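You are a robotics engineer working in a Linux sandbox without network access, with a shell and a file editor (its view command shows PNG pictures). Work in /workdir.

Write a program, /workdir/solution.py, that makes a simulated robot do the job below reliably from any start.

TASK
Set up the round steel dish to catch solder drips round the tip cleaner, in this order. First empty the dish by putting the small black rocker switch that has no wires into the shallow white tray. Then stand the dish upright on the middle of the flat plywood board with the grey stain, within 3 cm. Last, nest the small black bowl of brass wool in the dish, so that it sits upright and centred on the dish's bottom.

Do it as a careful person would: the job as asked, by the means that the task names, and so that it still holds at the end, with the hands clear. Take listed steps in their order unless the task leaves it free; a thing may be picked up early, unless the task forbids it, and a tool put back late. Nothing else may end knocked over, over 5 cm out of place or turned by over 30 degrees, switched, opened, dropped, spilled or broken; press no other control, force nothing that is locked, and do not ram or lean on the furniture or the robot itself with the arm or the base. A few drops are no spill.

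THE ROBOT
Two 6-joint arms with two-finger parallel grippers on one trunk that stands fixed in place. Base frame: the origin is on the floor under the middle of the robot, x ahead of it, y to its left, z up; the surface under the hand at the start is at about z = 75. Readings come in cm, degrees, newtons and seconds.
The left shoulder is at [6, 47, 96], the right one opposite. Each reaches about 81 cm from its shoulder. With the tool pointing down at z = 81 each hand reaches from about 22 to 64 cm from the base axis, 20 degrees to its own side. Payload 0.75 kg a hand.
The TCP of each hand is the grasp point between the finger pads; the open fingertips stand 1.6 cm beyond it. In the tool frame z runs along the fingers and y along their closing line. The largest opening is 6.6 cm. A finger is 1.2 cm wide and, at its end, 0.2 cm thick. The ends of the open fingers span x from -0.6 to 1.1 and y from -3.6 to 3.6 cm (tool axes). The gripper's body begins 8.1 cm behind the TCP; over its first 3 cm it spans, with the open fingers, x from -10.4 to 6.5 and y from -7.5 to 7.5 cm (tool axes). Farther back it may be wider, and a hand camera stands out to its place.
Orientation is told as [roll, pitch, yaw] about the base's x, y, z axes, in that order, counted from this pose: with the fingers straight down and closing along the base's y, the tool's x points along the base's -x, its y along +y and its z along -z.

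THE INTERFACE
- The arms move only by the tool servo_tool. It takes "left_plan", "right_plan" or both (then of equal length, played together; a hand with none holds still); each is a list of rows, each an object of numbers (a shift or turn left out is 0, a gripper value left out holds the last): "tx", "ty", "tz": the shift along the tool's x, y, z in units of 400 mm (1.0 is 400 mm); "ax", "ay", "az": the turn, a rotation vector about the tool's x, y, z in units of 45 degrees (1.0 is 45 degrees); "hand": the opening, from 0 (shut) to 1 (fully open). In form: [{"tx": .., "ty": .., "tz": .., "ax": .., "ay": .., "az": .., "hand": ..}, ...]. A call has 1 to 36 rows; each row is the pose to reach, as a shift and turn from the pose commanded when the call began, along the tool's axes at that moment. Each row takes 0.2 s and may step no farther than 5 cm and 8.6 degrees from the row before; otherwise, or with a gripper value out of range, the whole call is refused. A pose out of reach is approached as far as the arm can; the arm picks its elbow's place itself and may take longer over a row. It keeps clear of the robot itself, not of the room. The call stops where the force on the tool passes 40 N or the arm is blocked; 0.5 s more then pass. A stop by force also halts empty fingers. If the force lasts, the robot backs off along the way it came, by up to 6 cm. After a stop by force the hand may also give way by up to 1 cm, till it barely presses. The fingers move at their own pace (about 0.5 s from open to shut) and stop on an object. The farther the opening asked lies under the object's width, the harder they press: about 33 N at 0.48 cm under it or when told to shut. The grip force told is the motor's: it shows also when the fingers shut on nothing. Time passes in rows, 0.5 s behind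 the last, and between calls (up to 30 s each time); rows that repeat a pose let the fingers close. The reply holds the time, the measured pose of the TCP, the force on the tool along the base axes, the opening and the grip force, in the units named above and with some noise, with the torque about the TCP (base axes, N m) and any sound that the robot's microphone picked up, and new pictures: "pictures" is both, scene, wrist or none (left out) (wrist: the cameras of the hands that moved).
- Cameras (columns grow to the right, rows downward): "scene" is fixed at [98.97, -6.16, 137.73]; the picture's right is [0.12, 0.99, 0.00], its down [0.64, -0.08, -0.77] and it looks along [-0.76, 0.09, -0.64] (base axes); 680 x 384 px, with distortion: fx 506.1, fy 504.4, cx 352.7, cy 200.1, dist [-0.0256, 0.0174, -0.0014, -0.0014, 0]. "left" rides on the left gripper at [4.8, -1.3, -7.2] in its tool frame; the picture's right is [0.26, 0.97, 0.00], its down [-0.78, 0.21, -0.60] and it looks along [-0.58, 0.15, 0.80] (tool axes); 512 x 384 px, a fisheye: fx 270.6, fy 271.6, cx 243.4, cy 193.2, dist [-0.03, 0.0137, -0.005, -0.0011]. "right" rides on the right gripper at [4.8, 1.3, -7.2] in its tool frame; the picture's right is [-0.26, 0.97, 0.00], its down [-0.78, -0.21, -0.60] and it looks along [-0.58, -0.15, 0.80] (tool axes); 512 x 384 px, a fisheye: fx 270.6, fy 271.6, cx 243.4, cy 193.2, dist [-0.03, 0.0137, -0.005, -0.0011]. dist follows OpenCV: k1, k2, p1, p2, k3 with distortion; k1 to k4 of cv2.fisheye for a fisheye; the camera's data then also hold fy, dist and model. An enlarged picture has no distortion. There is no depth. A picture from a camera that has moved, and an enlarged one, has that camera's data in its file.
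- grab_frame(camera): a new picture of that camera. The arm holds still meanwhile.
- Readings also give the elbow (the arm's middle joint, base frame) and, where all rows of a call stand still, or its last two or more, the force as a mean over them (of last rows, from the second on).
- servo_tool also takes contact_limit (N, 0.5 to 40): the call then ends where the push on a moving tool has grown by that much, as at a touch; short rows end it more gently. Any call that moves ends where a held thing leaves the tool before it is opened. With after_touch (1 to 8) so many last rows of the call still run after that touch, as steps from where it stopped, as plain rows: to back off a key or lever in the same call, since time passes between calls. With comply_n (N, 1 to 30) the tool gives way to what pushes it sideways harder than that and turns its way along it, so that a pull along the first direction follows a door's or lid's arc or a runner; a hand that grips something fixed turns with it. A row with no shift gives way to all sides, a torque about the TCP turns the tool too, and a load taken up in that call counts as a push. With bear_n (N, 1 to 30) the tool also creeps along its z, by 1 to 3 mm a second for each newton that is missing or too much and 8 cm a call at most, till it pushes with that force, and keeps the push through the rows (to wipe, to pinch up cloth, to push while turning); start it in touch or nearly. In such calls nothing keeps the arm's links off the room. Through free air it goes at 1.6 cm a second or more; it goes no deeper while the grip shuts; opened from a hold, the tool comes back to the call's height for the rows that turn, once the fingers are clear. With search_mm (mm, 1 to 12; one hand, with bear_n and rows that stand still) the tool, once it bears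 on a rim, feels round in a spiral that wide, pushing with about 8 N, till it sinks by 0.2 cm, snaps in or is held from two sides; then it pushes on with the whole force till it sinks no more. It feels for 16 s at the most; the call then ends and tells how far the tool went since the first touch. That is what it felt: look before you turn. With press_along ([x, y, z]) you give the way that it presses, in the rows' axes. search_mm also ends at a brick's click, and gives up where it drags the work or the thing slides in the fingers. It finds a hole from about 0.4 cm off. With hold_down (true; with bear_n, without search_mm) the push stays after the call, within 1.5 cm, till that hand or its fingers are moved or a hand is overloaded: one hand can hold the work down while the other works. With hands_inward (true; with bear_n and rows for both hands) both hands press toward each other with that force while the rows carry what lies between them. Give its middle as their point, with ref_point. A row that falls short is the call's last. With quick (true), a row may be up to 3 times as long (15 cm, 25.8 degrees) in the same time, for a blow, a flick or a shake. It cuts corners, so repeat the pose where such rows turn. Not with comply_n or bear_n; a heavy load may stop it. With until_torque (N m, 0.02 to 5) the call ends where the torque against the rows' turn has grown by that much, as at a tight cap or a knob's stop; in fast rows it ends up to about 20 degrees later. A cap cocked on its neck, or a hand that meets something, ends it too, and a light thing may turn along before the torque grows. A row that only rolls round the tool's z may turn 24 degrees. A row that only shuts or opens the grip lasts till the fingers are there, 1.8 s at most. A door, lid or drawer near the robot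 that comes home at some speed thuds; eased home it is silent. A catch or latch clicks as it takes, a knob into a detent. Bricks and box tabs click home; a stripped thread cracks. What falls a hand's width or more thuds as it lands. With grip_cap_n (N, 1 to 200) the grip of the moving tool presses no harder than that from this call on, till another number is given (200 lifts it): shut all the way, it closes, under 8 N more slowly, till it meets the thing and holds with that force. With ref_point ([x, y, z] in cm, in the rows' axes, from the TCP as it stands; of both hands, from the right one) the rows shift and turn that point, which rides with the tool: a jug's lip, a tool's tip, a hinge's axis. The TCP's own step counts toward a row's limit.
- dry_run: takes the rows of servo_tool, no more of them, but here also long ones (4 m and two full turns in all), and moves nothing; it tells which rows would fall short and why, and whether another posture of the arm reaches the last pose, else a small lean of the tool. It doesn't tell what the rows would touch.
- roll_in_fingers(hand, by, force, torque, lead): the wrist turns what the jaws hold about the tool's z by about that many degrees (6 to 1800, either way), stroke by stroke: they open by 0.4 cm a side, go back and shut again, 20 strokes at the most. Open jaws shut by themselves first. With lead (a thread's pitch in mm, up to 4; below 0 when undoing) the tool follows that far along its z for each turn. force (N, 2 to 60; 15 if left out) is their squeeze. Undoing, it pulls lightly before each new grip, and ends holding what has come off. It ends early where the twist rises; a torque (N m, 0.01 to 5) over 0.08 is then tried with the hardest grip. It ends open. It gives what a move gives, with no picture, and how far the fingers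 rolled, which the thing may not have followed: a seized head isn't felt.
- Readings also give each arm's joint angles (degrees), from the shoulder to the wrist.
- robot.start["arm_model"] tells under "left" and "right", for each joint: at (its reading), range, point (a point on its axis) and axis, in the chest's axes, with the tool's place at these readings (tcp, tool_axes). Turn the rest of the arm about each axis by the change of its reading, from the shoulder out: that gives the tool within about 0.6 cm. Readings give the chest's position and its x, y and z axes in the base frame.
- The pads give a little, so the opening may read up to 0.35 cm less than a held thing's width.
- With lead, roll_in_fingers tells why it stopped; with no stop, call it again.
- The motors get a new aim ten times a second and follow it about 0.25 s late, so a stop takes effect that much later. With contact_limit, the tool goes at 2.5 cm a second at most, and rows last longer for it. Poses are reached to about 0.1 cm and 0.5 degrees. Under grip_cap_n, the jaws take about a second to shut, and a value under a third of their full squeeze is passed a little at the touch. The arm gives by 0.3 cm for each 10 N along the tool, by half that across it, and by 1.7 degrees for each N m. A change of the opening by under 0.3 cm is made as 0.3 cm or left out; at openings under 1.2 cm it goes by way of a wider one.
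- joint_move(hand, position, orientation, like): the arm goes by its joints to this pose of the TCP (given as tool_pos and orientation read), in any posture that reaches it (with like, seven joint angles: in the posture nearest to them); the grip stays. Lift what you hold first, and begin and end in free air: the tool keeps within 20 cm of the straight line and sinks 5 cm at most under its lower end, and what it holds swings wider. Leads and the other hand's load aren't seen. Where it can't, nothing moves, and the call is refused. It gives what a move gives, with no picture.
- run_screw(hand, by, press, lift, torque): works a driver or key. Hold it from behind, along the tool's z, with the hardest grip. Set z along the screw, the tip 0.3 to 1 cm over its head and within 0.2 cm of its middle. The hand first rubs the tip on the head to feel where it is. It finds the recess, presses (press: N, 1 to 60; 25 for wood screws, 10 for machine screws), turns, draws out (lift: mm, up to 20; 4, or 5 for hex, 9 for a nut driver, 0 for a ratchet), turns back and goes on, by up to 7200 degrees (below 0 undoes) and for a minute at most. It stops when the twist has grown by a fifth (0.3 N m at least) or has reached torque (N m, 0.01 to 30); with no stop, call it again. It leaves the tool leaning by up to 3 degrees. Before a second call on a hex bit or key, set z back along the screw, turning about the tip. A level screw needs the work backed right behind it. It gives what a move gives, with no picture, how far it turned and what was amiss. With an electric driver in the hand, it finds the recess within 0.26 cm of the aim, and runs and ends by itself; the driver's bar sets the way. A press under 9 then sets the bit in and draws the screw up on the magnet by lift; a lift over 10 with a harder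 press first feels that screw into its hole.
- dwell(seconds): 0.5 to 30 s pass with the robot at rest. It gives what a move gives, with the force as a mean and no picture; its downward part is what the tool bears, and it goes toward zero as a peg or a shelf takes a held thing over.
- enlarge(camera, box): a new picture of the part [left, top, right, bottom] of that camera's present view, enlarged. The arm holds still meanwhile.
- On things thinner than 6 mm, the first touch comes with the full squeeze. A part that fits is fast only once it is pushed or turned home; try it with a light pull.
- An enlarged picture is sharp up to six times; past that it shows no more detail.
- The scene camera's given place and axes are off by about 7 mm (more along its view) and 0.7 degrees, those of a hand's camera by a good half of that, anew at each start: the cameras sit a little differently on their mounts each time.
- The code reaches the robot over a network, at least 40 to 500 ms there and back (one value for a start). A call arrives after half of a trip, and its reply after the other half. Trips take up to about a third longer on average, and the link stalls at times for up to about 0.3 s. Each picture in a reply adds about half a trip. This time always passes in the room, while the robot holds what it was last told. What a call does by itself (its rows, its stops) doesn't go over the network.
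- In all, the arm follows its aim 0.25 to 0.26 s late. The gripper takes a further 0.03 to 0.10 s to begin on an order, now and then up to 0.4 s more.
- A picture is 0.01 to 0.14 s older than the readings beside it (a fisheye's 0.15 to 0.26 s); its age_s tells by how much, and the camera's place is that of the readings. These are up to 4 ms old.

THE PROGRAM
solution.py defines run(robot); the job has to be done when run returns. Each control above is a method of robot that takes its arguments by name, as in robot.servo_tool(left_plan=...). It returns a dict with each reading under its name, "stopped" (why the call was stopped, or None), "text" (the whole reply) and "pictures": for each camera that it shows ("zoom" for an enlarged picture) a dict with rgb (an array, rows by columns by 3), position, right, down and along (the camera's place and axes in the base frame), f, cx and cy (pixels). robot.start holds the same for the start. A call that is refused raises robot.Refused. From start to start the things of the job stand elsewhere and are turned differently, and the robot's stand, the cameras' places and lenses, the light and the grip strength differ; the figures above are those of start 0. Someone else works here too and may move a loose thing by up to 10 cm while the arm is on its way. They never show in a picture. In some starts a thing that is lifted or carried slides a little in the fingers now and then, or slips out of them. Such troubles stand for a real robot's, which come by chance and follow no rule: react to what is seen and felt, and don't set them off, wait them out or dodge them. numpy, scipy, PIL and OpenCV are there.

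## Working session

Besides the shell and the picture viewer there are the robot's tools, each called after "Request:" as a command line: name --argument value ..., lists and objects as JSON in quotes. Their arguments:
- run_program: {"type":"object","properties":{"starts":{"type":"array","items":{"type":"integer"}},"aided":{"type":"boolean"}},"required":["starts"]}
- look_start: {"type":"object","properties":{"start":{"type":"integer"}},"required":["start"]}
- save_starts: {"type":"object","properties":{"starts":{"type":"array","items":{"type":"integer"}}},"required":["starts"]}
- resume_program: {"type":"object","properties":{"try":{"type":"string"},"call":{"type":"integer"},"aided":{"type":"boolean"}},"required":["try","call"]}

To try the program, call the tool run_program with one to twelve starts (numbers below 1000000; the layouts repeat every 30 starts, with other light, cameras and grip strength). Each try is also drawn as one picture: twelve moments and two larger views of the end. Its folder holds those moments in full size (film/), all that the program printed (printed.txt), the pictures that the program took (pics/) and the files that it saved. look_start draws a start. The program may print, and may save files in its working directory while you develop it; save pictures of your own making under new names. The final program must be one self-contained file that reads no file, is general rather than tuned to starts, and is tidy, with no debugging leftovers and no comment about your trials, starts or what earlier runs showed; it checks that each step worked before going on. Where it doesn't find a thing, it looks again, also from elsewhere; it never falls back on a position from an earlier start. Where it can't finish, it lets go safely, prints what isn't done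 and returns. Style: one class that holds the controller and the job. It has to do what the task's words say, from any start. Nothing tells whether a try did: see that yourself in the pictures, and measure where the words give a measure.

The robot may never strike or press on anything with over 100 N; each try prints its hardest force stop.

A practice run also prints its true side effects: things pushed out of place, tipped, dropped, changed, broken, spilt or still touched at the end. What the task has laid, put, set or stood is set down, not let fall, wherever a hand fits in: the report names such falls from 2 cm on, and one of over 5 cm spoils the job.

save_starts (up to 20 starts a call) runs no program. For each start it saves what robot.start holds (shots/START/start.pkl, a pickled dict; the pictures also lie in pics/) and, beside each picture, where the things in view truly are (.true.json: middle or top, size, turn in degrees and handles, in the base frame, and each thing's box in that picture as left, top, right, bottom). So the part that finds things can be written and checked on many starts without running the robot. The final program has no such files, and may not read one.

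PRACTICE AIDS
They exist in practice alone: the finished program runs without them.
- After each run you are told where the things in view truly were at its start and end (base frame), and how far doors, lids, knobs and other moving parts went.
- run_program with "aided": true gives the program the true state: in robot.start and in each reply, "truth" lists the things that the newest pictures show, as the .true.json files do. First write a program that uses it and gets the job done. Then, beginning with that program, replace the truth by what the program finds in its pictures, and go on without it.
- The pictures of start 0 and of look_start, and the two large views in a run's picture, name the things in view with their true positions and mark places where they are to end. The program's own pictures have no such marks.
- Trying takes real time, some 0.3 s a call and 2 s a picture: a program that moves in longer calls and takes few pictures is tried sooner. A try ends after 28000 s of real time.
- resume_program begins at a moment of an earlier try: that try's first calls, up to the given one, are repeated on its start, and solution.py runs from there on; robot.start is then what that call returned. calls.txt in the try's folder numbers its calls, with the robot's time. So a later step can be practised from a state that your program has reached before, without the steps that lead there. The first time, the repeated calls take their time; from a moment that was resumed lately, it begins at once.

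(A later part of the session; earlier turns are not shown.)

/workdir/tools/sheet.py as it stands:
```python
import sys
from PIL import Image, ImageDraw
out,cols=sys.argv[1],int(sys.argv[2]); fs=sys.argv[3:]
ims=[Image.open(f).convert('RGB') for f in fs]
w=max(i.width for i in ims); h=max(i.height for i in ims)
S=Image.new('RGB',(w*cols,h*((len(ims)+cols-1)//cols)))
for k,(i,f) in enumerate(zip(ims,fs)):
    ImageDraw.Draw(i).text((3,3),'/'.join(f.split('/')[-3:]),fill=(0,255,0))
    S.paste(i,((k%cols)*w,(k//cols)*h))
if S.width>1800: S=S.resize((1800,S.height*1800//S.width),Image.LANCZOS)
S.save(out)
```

View /workdir/view/a.png

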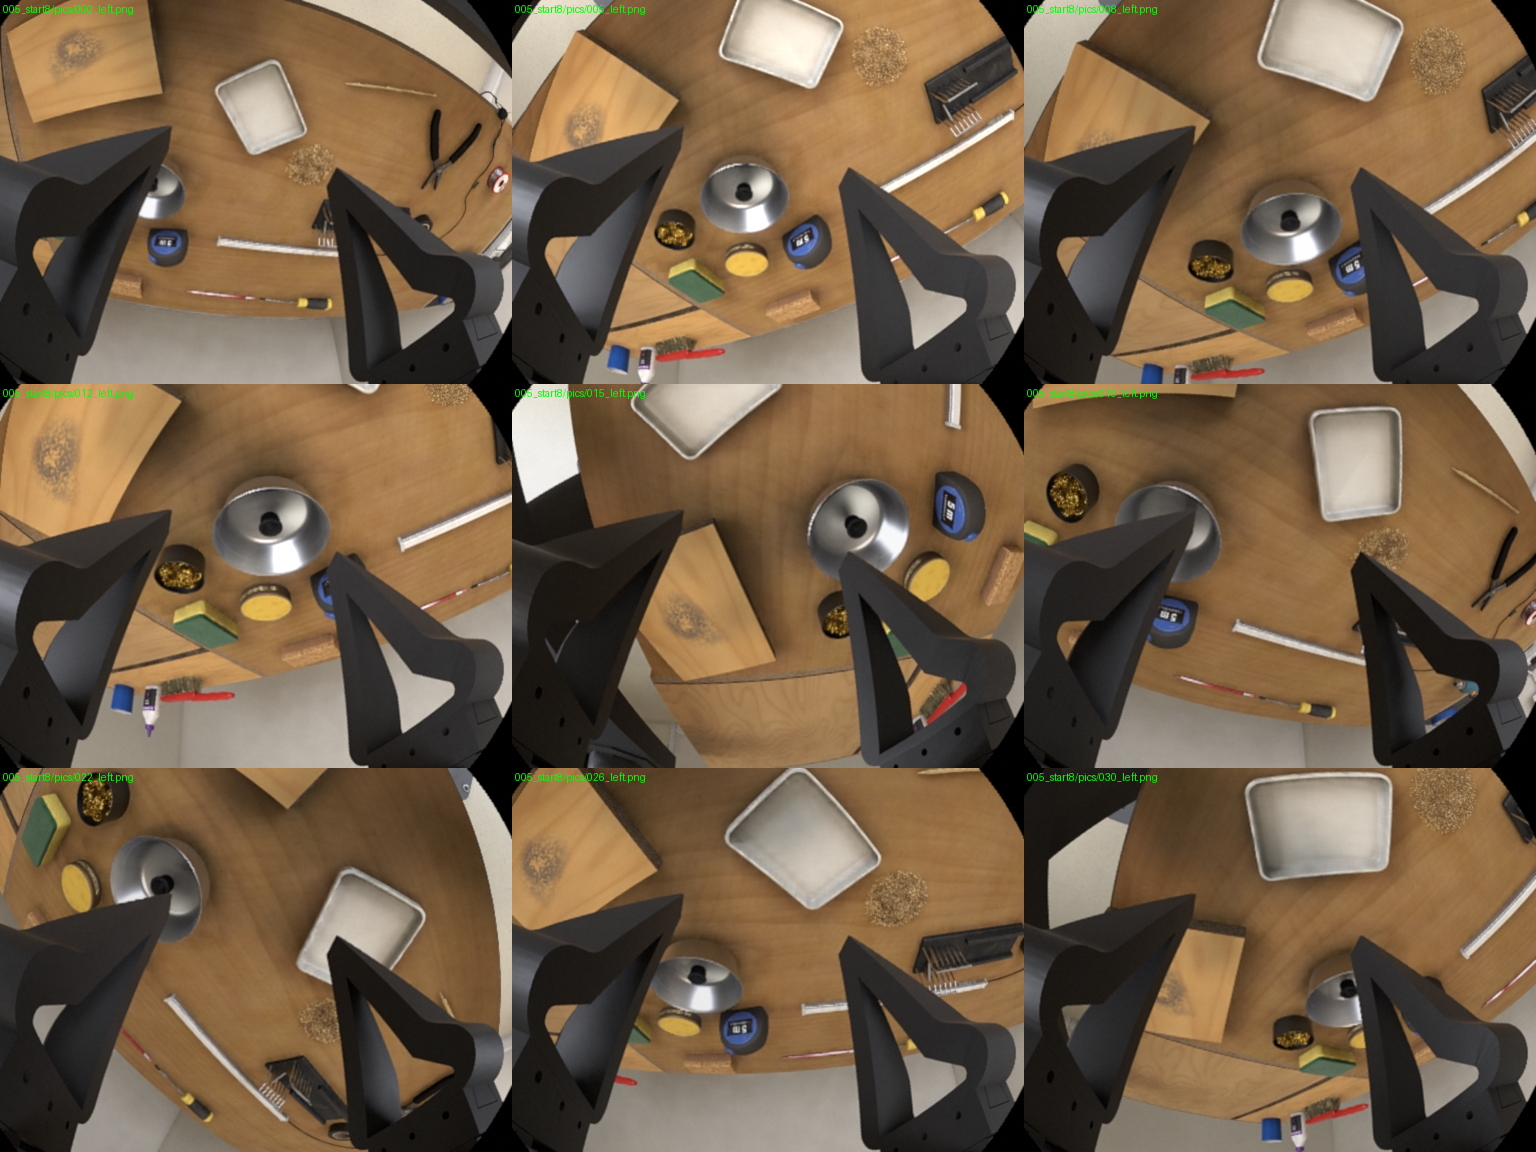

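```bash
cd /workdir; cat > tools/tab2.py <<'EOF'
import json,numpy as np
np.set_printoptions(linewidth=200,suppress=True,precision=1)
for i in range(20):
    T={}
    for c in ['scene','left','right']:
        for t in json.load(open(f'shots/{i}/pics/000_{c}.true.json'))['things']:
            if 'centre' in t: T[t['name']]=t
    s='%2d '%i
    for n in ['steel dish','sleeve tray','plywood offcut','brass wool tip cleaner']:
        c=np.array(T[n]['centre'][:2]); s+='%-6s(%5.1f,%5.1f) L%3.0f R%3.0f | '%(n.split()[-1],*c,np.linalg.norm(c-[6,47]),np.linalg.norm(c-[6,-47]))
    print(s, T['spare rocker switch']['yaw'])
EOF
python3 tools/tab2.py; python3 - <<'EOF'
import pickle
s=pickle.load(open('/workdir/shots/3/start.pkl','rb'))
print(s.keys()); print(s['arm_model']['left']); print(s['text'][:1500])
for k,p in s['pictures'].items(): print(k,{a:b for a,b in p.items() if a!='rgb'})
EOF
```

```text
 0 dish  ( 53.0,  5.0) L 63 R 70 | tray  ( 34.6, 21.7) L 38 R 74 | offcut( 30.8,-11.1) L 63 R 44 | cleaner( 53.5,-13.8) L 77 R 58 |  -90.0
 1 dish  ( 53.0, 10.0) L 60 R 74 | tray  ( 36.1, 26.7) L 36 R 80 | offcut( 38.0, -1.0) L 58 R 56 | cleaner( 54.9, -8.7) L 74 R 62 |  -90.0
 2 dish  ( 53.0, 10.0) L 60 R 74 | tray  ( 36.0, 22.1) L 39 R 75 | offcut( 33.2, -4.5) L 58 R 50 | cleaner( 51.9, -7.1) L 71 R 61 |  -90.0
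 3 dish  ( 53.0,  0.0) L 66 R 66 | tray  ( 34.9, 10.5) L 47 R 64 | offcut( 35.2,-15.1) L 69 R 43 | cleaner( 54.3,-13.6) L 77 R 59 |  -90.0
 4 dish  ( 53.0, 10.0) L 60 R 74 | tray  ( 38.0, 24.8) L 39 R 79 | offcut( 32.7, -4.1) L 58 R 51 | cleaner( 53.7, -2.1) L 68 R 66 |  -90.0
 5 dish  ( 53.0,  0.0) L 66 R 66 | tray  ( 37.1, 11.7) L 47 R 66 | offcut( 33.4, -8.0) L 61 R 48 | cleaner( 51.1,-21.5) L 82 R 52 |  -90.0
 6 dish  ( 53.0,  0.0) L 66 R 66 | tray  ( 36.3,  8.2) L 49 R 63 | offcut( 34.0,-11.5) L 65 R 45 | cleaner( 54.8,-21.6) L 84 R 55 |  -90.0
 7 dish  ( 53.0,  5.0) L 63 R 70 | tray  ( 37.0, 17.9) L 43 R 72 | offcut( 32.6,-11.3) L 64 R 45 | cleaner( 54.0,-12.4) L 76 R 59 |  -90.0
 8 dish  ( 53.0,  5.0) L 63 R 70 | tray  ( 39.1, 18.5) L 44 R 73 | offcut( 34.8, -6.8) L 61 R 49 | cleaner( 53.6, -7.7) L 73 R 62 |  -90.0
 9 dish  ( 58.0,  5.0) L 67 R 74 | tray  ( 43.3, 18.7) L 47 R 76 | offcut( 38.7, -9.0) L 65 R 50 | cleaner( 57.8,-17.5) L 83 R 60 |  -90.0
10 dish  ( 53.0, 10.0) L 60 R 74 | tray  ( 29.8, 27.3) L 31 R 78 | offcut( 32.7, -5.8) L 59 R 49 | cleaner( 48.7, -3.1) L 66 R 61 |  -90.0
11 dish  ( 53.0,  0.0) L 66 R 66 | tray  ( 38.0, 16.1) L 44 R 71 | offcut( 32.8,-11.2) L 64 R 45 | cleaner( 47.9,-23.2) L 82 R 48 |  -90.0
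12 dish  ( 53.0,  5.0) L 63 R 70 | tray  ( 35.6, 13.5) L 45 R 67 | offcut( 36.9,-13.1) L 68 R 46 | cleaner( 55.1,-10.1) L 75 R 61 |  -90.0
13 dish  ( 58.0,  5.0) L 67 R 74 | tray  ( 40.6, 18.3) L 45 R 74 | offcut( 38.8, -6.9) L 63 R 52 | cleaner( 60.1, -9.8) L 78 R 66 |  -90.0
14 dish  ( 53.0,  5.0) L 63 R 70 | tray  ( 32.7, 21.2) L 37 R 73 | offcut( 33.3, -2.6) L 57 R 52 | cleaner( 52.3,-14.2) L 77 R 57 |  -90.0
15 dish  ( 58.0, 10.0) L 64 R 77 | tray  ( 43.3, 20.4) L 46 R 77 | offcut( 38.3, -3.8) L 60 R 54 | cleaner( 58.9,-11.4) L 79 R 64 |  -90.0
16 dish  ( 53.0, 10.0) L 60 R 74 | tray  ( 37.2, 23.8) L 39 R 77 | offcut( 32.9,  6.7) L 48 R 60 | cleaner( 52.2, -9.2) L 73 R 60 |  -90.0
17 dish  ( 53.0, 10.0) L 60 R 74 | tray  ( 40.8, 20.7) L 44 R 76 | offcut( 35.1, -9.8) L 64 R 47 | cleaner( 52.4, -7.3) L 71 R 61 |  -90.0
18 dish  ( 53.0,  5.0) L 63 R 70 | tray  ( 30.0, 15.4) L 40 R 67 | offcut( 35.3, -9.9) L 64 R 47 | cleaner( 55.4,-16.2) L 80 R 58 |  -90.0
19 dish  ( 53.0, -5.0) L 70 R 63 | tray  ( 41.1, 14.1) L 48 R 70 | offcut( 32.6,-11.5) L 64 R 44 | cleaner( 53.9,-20.3) L 83 R 55 |  -90.0
dict_keys(['stopped', 'text', 'time', 'left_tool_pos', 'left_orientation', 'left_ft_force', 'left_wrist_torque', 'left_grip_width', 'left_grasp_force', 'left_joint angles', 'left_elbow', 'right_tool_pos', 'right_orientation', 'right_ft_force', 'right_wrist_torque', 'right_grip_width', 'right_grasp_force', 'right_joint angles', 'right_elbow', 'chest position', 'chest axes', 'pictures', 'arm_model'])
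{'at': [53.56, 25.01, 0.0, 62.68, -0.05, 93.15, 53.42], 'range': [[-175.0, 175.0], [-104.0, 70.0], [0.0, 0.0], [2.0, 178.0], [-175.0, 175.0], [-105.0, 126.0], [-175.0, 175.0]], 'point': [[6.0, 47.0, -4.8], [6.0, 47.0, 0.0], [6.0, 47.0, 0.0], [16.74, 32.45, 24.67], [28.61, 16.38, 25.48], [34.54, 8.34, 25.88], [34.46, 8.47, 15.41]], 'axis': [[0.0, 0.0, -1.0], [0.8045, 0.594, 0.0], [0.0, 0.0, 0.0], [0.8045, 0.594, 0.0], [-0.5935, 0.8038, -0.0404], [0.8045, 0.594, 0.0009], [0.008, -0.0123, 0.9999]], 'slides': [False, False, False, False, False, False, False], 'tcp': [34.39, 8.59, 5.91], 'tool_axes': [[-1.0, 0.0017, 0.0072], [0.0017, 0.9999, 0.0123], [-0.0072, 0.0123, -0.9999]]}
time: 0.0
left_tool_pos: [34.39, 8.59, 101.92]
left_orientation: [0.7, 0.4, -0.1]
left_ft_force: [0.2, 1.3, 0.4]
left_wrist_torque: [0.0, 0.03, -0.01]
left_grip_width: 6.61
left_grasp_force: 0.1
left_joint angles: [53.6, 25.0, 0.0, 62.7, -0.1, 93.2, 53.4]
left_elbow: [16.69, 32.5, 120.71]
right_tool_pos: [30.76, -17.61, 110.28]
right_orientation: [-0.6, 0.4, 0.0]
right_ft_force: [0.1, 1.1, 0.6]
right_wrist_torque: [-0.01, -0.04, 0.04]
right_grip_width: 6.61
right_grasp_force: 0.0
right_joint angles: [49.9, 6.1, 0.0, 74.3, 0.0, 100.4, 49.8]
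right_elbow: [11.78, -40.09, 125.19]
chest position: [0.0, -0.0, 96.0]
chest axes: [[1.0, -0.0002, 0.0], [0.0002, 1.0, 0.0], [0.0, 0.0, 1.0]]
scene {'position': array([ 89.13,   4.04, 145.42]), 'right': array([-0.184 ,  0.9829,  0.    ]), 'down': array([ 0.712 ,  0.1333, -0.6894]), 'along': array([-0.6776, -0.1269, -0.7244]), 'f': 471.8, 'cx': 352.7, 'cy': 200.1, 'fy': 470.2, 'dist': array([-0.0256,  0.0174, -0.0014, -0.0014,  0.    ]), 'model': 'radial', 'age_s': 0.093}
right {'position': array([ 26.07, -16.22, 117.65]), 'right': array([ 0.2544,  0.967 , -0.0101]), 'down': array([ 0.7796, -0.1989,  0.5938]), 'along': array([ 0.5723, -0.159 , -0.8045]), 'f': 270.6, 'cx': 243.4, 'cy': 193.2, 'fy': 271.6, 'dist': array([-0.03  ,  0.0137, -0.005 , -0.0011]), 'model': 'fisheye', 'age_s': 0.197}
left {'position': array([ 29.63,   7.24, 109.14]), 'right': array([-0.2546,  0.967 ,  0.0144]), 'down': array([0.7802, 0.1966, 0.5939]), 'along': array([ 0.5714,  0.1624, -0.8045]), 'f': 270.6, 'cx': 243.4, 'cy': 193.2, 'fy': 271.6, 'dist': array([-0.03  ,  0.0137, -0.005 , -0.0011]), 'model': 'fisheye', 'age_s': 0.198}
```

```bash
cd /workdir; ls runs/004_start1/pics/*.png | tr '\n' ' '; python3 tools/sheet.py view/a.png 3 $(ls runs/004_start1/pics/*.png | tail -n +4 | head -9)
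```

```text
runs/004_start1/pics/000_left.png runs/004_start1/pics/000_right.png runs/004_start1/pics/000_scene.png Traceback (most recent call last):
  File "/workdir/tools/sheet.py", line 5, in <module>
    w=max(i.width for i in ims); h=max(i.height for i in ims)
ValueError: max() iterable argument is empty
```

View /workdir/view/a.png

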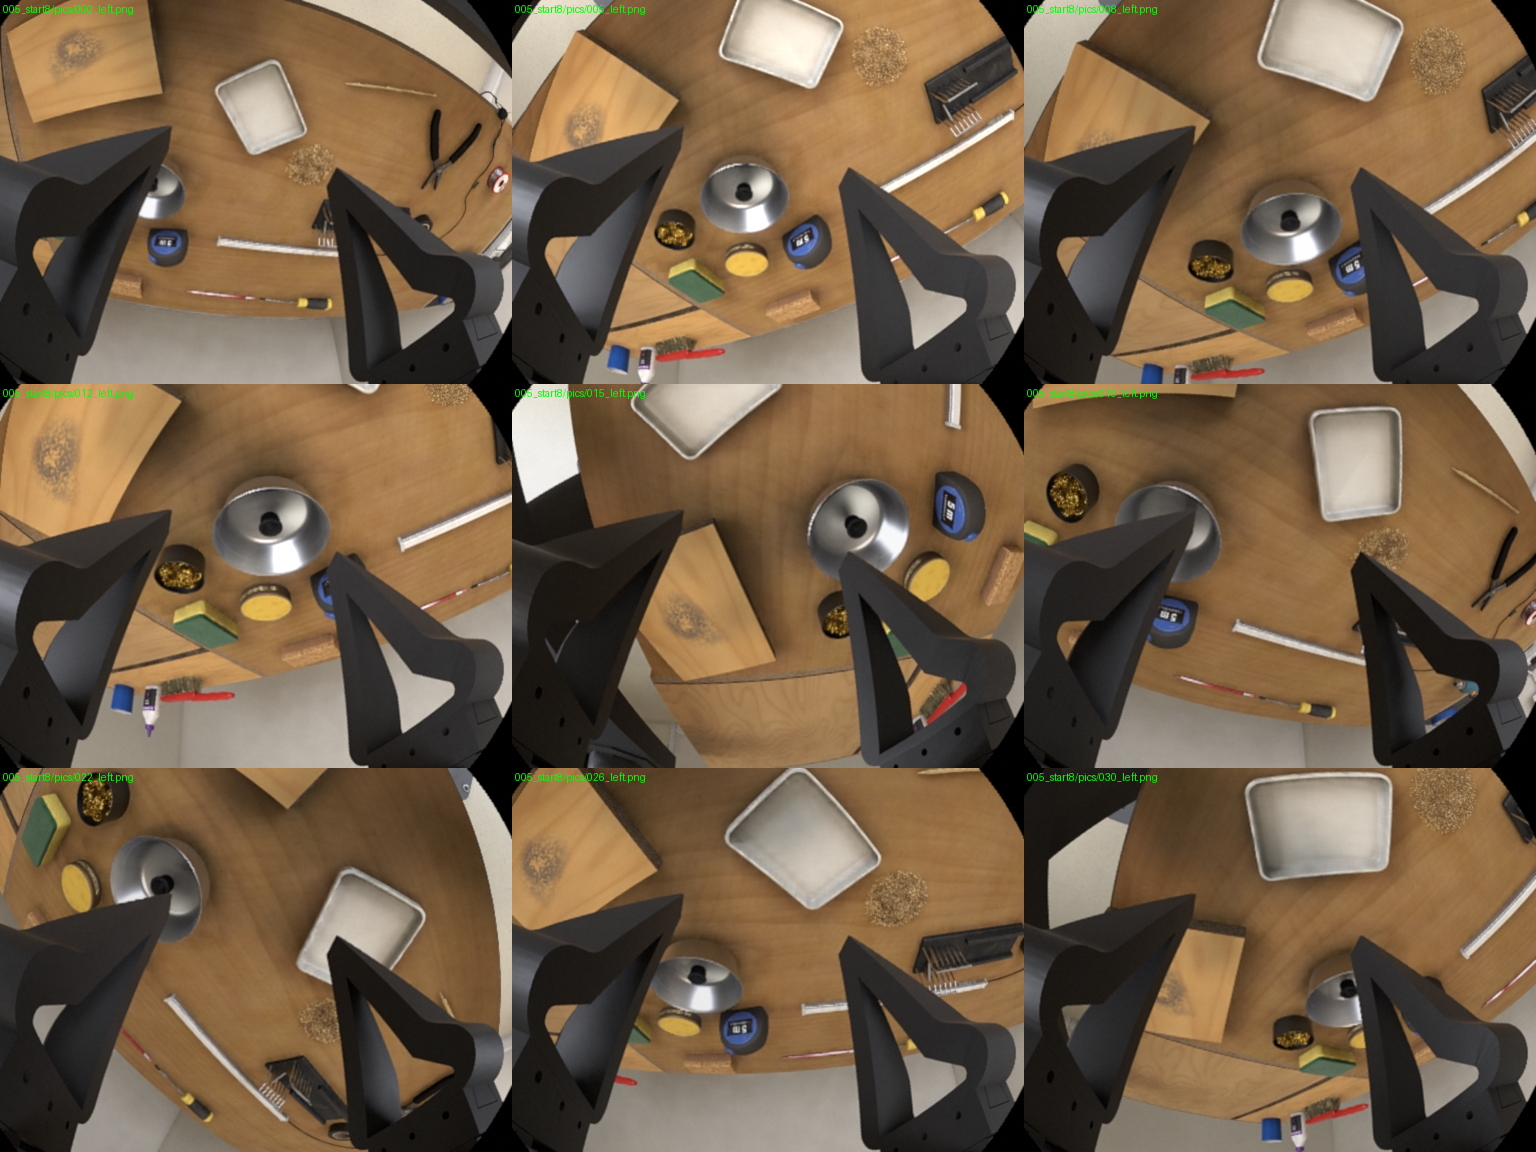

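```bash
cd /workdir; ls runs/002_start0/pics/*.png runs/003_start0/pics/*.png | tr '\n' ' '; python3 tools/sheet.py view/a.png 3 $(ls runs/003_start0/pics/*.png | tail -n +4 | tail -12)
```

```text
runs/002_start0/pics/000_left.png runs/002_start0/pics/000_right.png runs/002_start0/pics/000_scene.png runs/002_start0/pics/001_zoom.png runs/002_start0/pics/002_zoom.png runs/002_start0/pics/003_zoom.png runs/002_start0/pics/006_left.png runs/002_start0/pics/007_zoom.png runs/002_start0/pics/011_left.png runs/002_start0/pics/012_zoom.png runs/002_start0/pics/013_zoom.png runs/002_start0/pics/019_right.png runs/002_start0/pics/020_zoom.png runs/002_start0/pics/024_right.png runs/002_start0/pics/025_zoom.png runs/002_start0/pics/028_right.png runs/002_start0/pics/029_zoom.png runs/002_start0/pics/030_zoom.png runs/003_start0/pics/000_left.png runs/003_start0/pics/000_right.png runs/003_start0/pics/000_scene.png runs/003_start0/pics/001_zoom.png runs/003_start0/pics/002_zoom.png runs/003_start0/pics/037_zoom.png runs/003_start0/pics/041_zoom.png runs/003_start0/pics/046_left.png runs/003_start0/pics/050_left.png 
```

View /workdir/view/a.png

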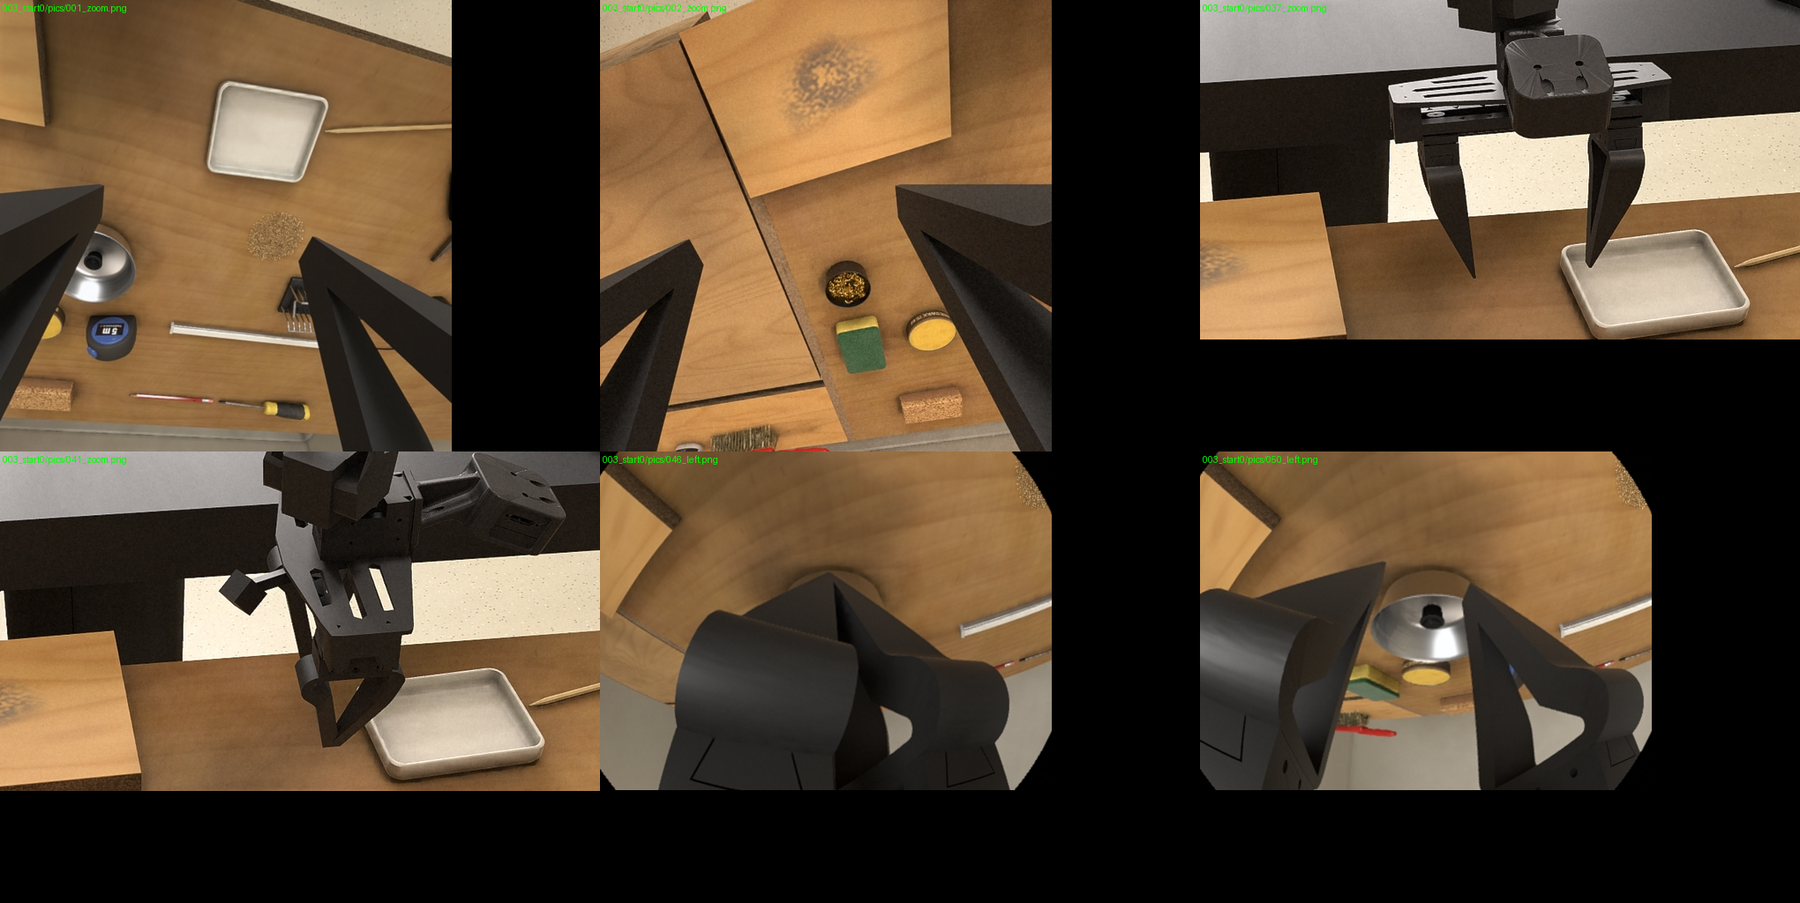

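```bash
cd /workdir; python3 tools/sheet.py view/a.png 4 $(ls runs/002_start0/pics/*.png | tail -n +4 | tail -15)
```

```text
(no output)
```

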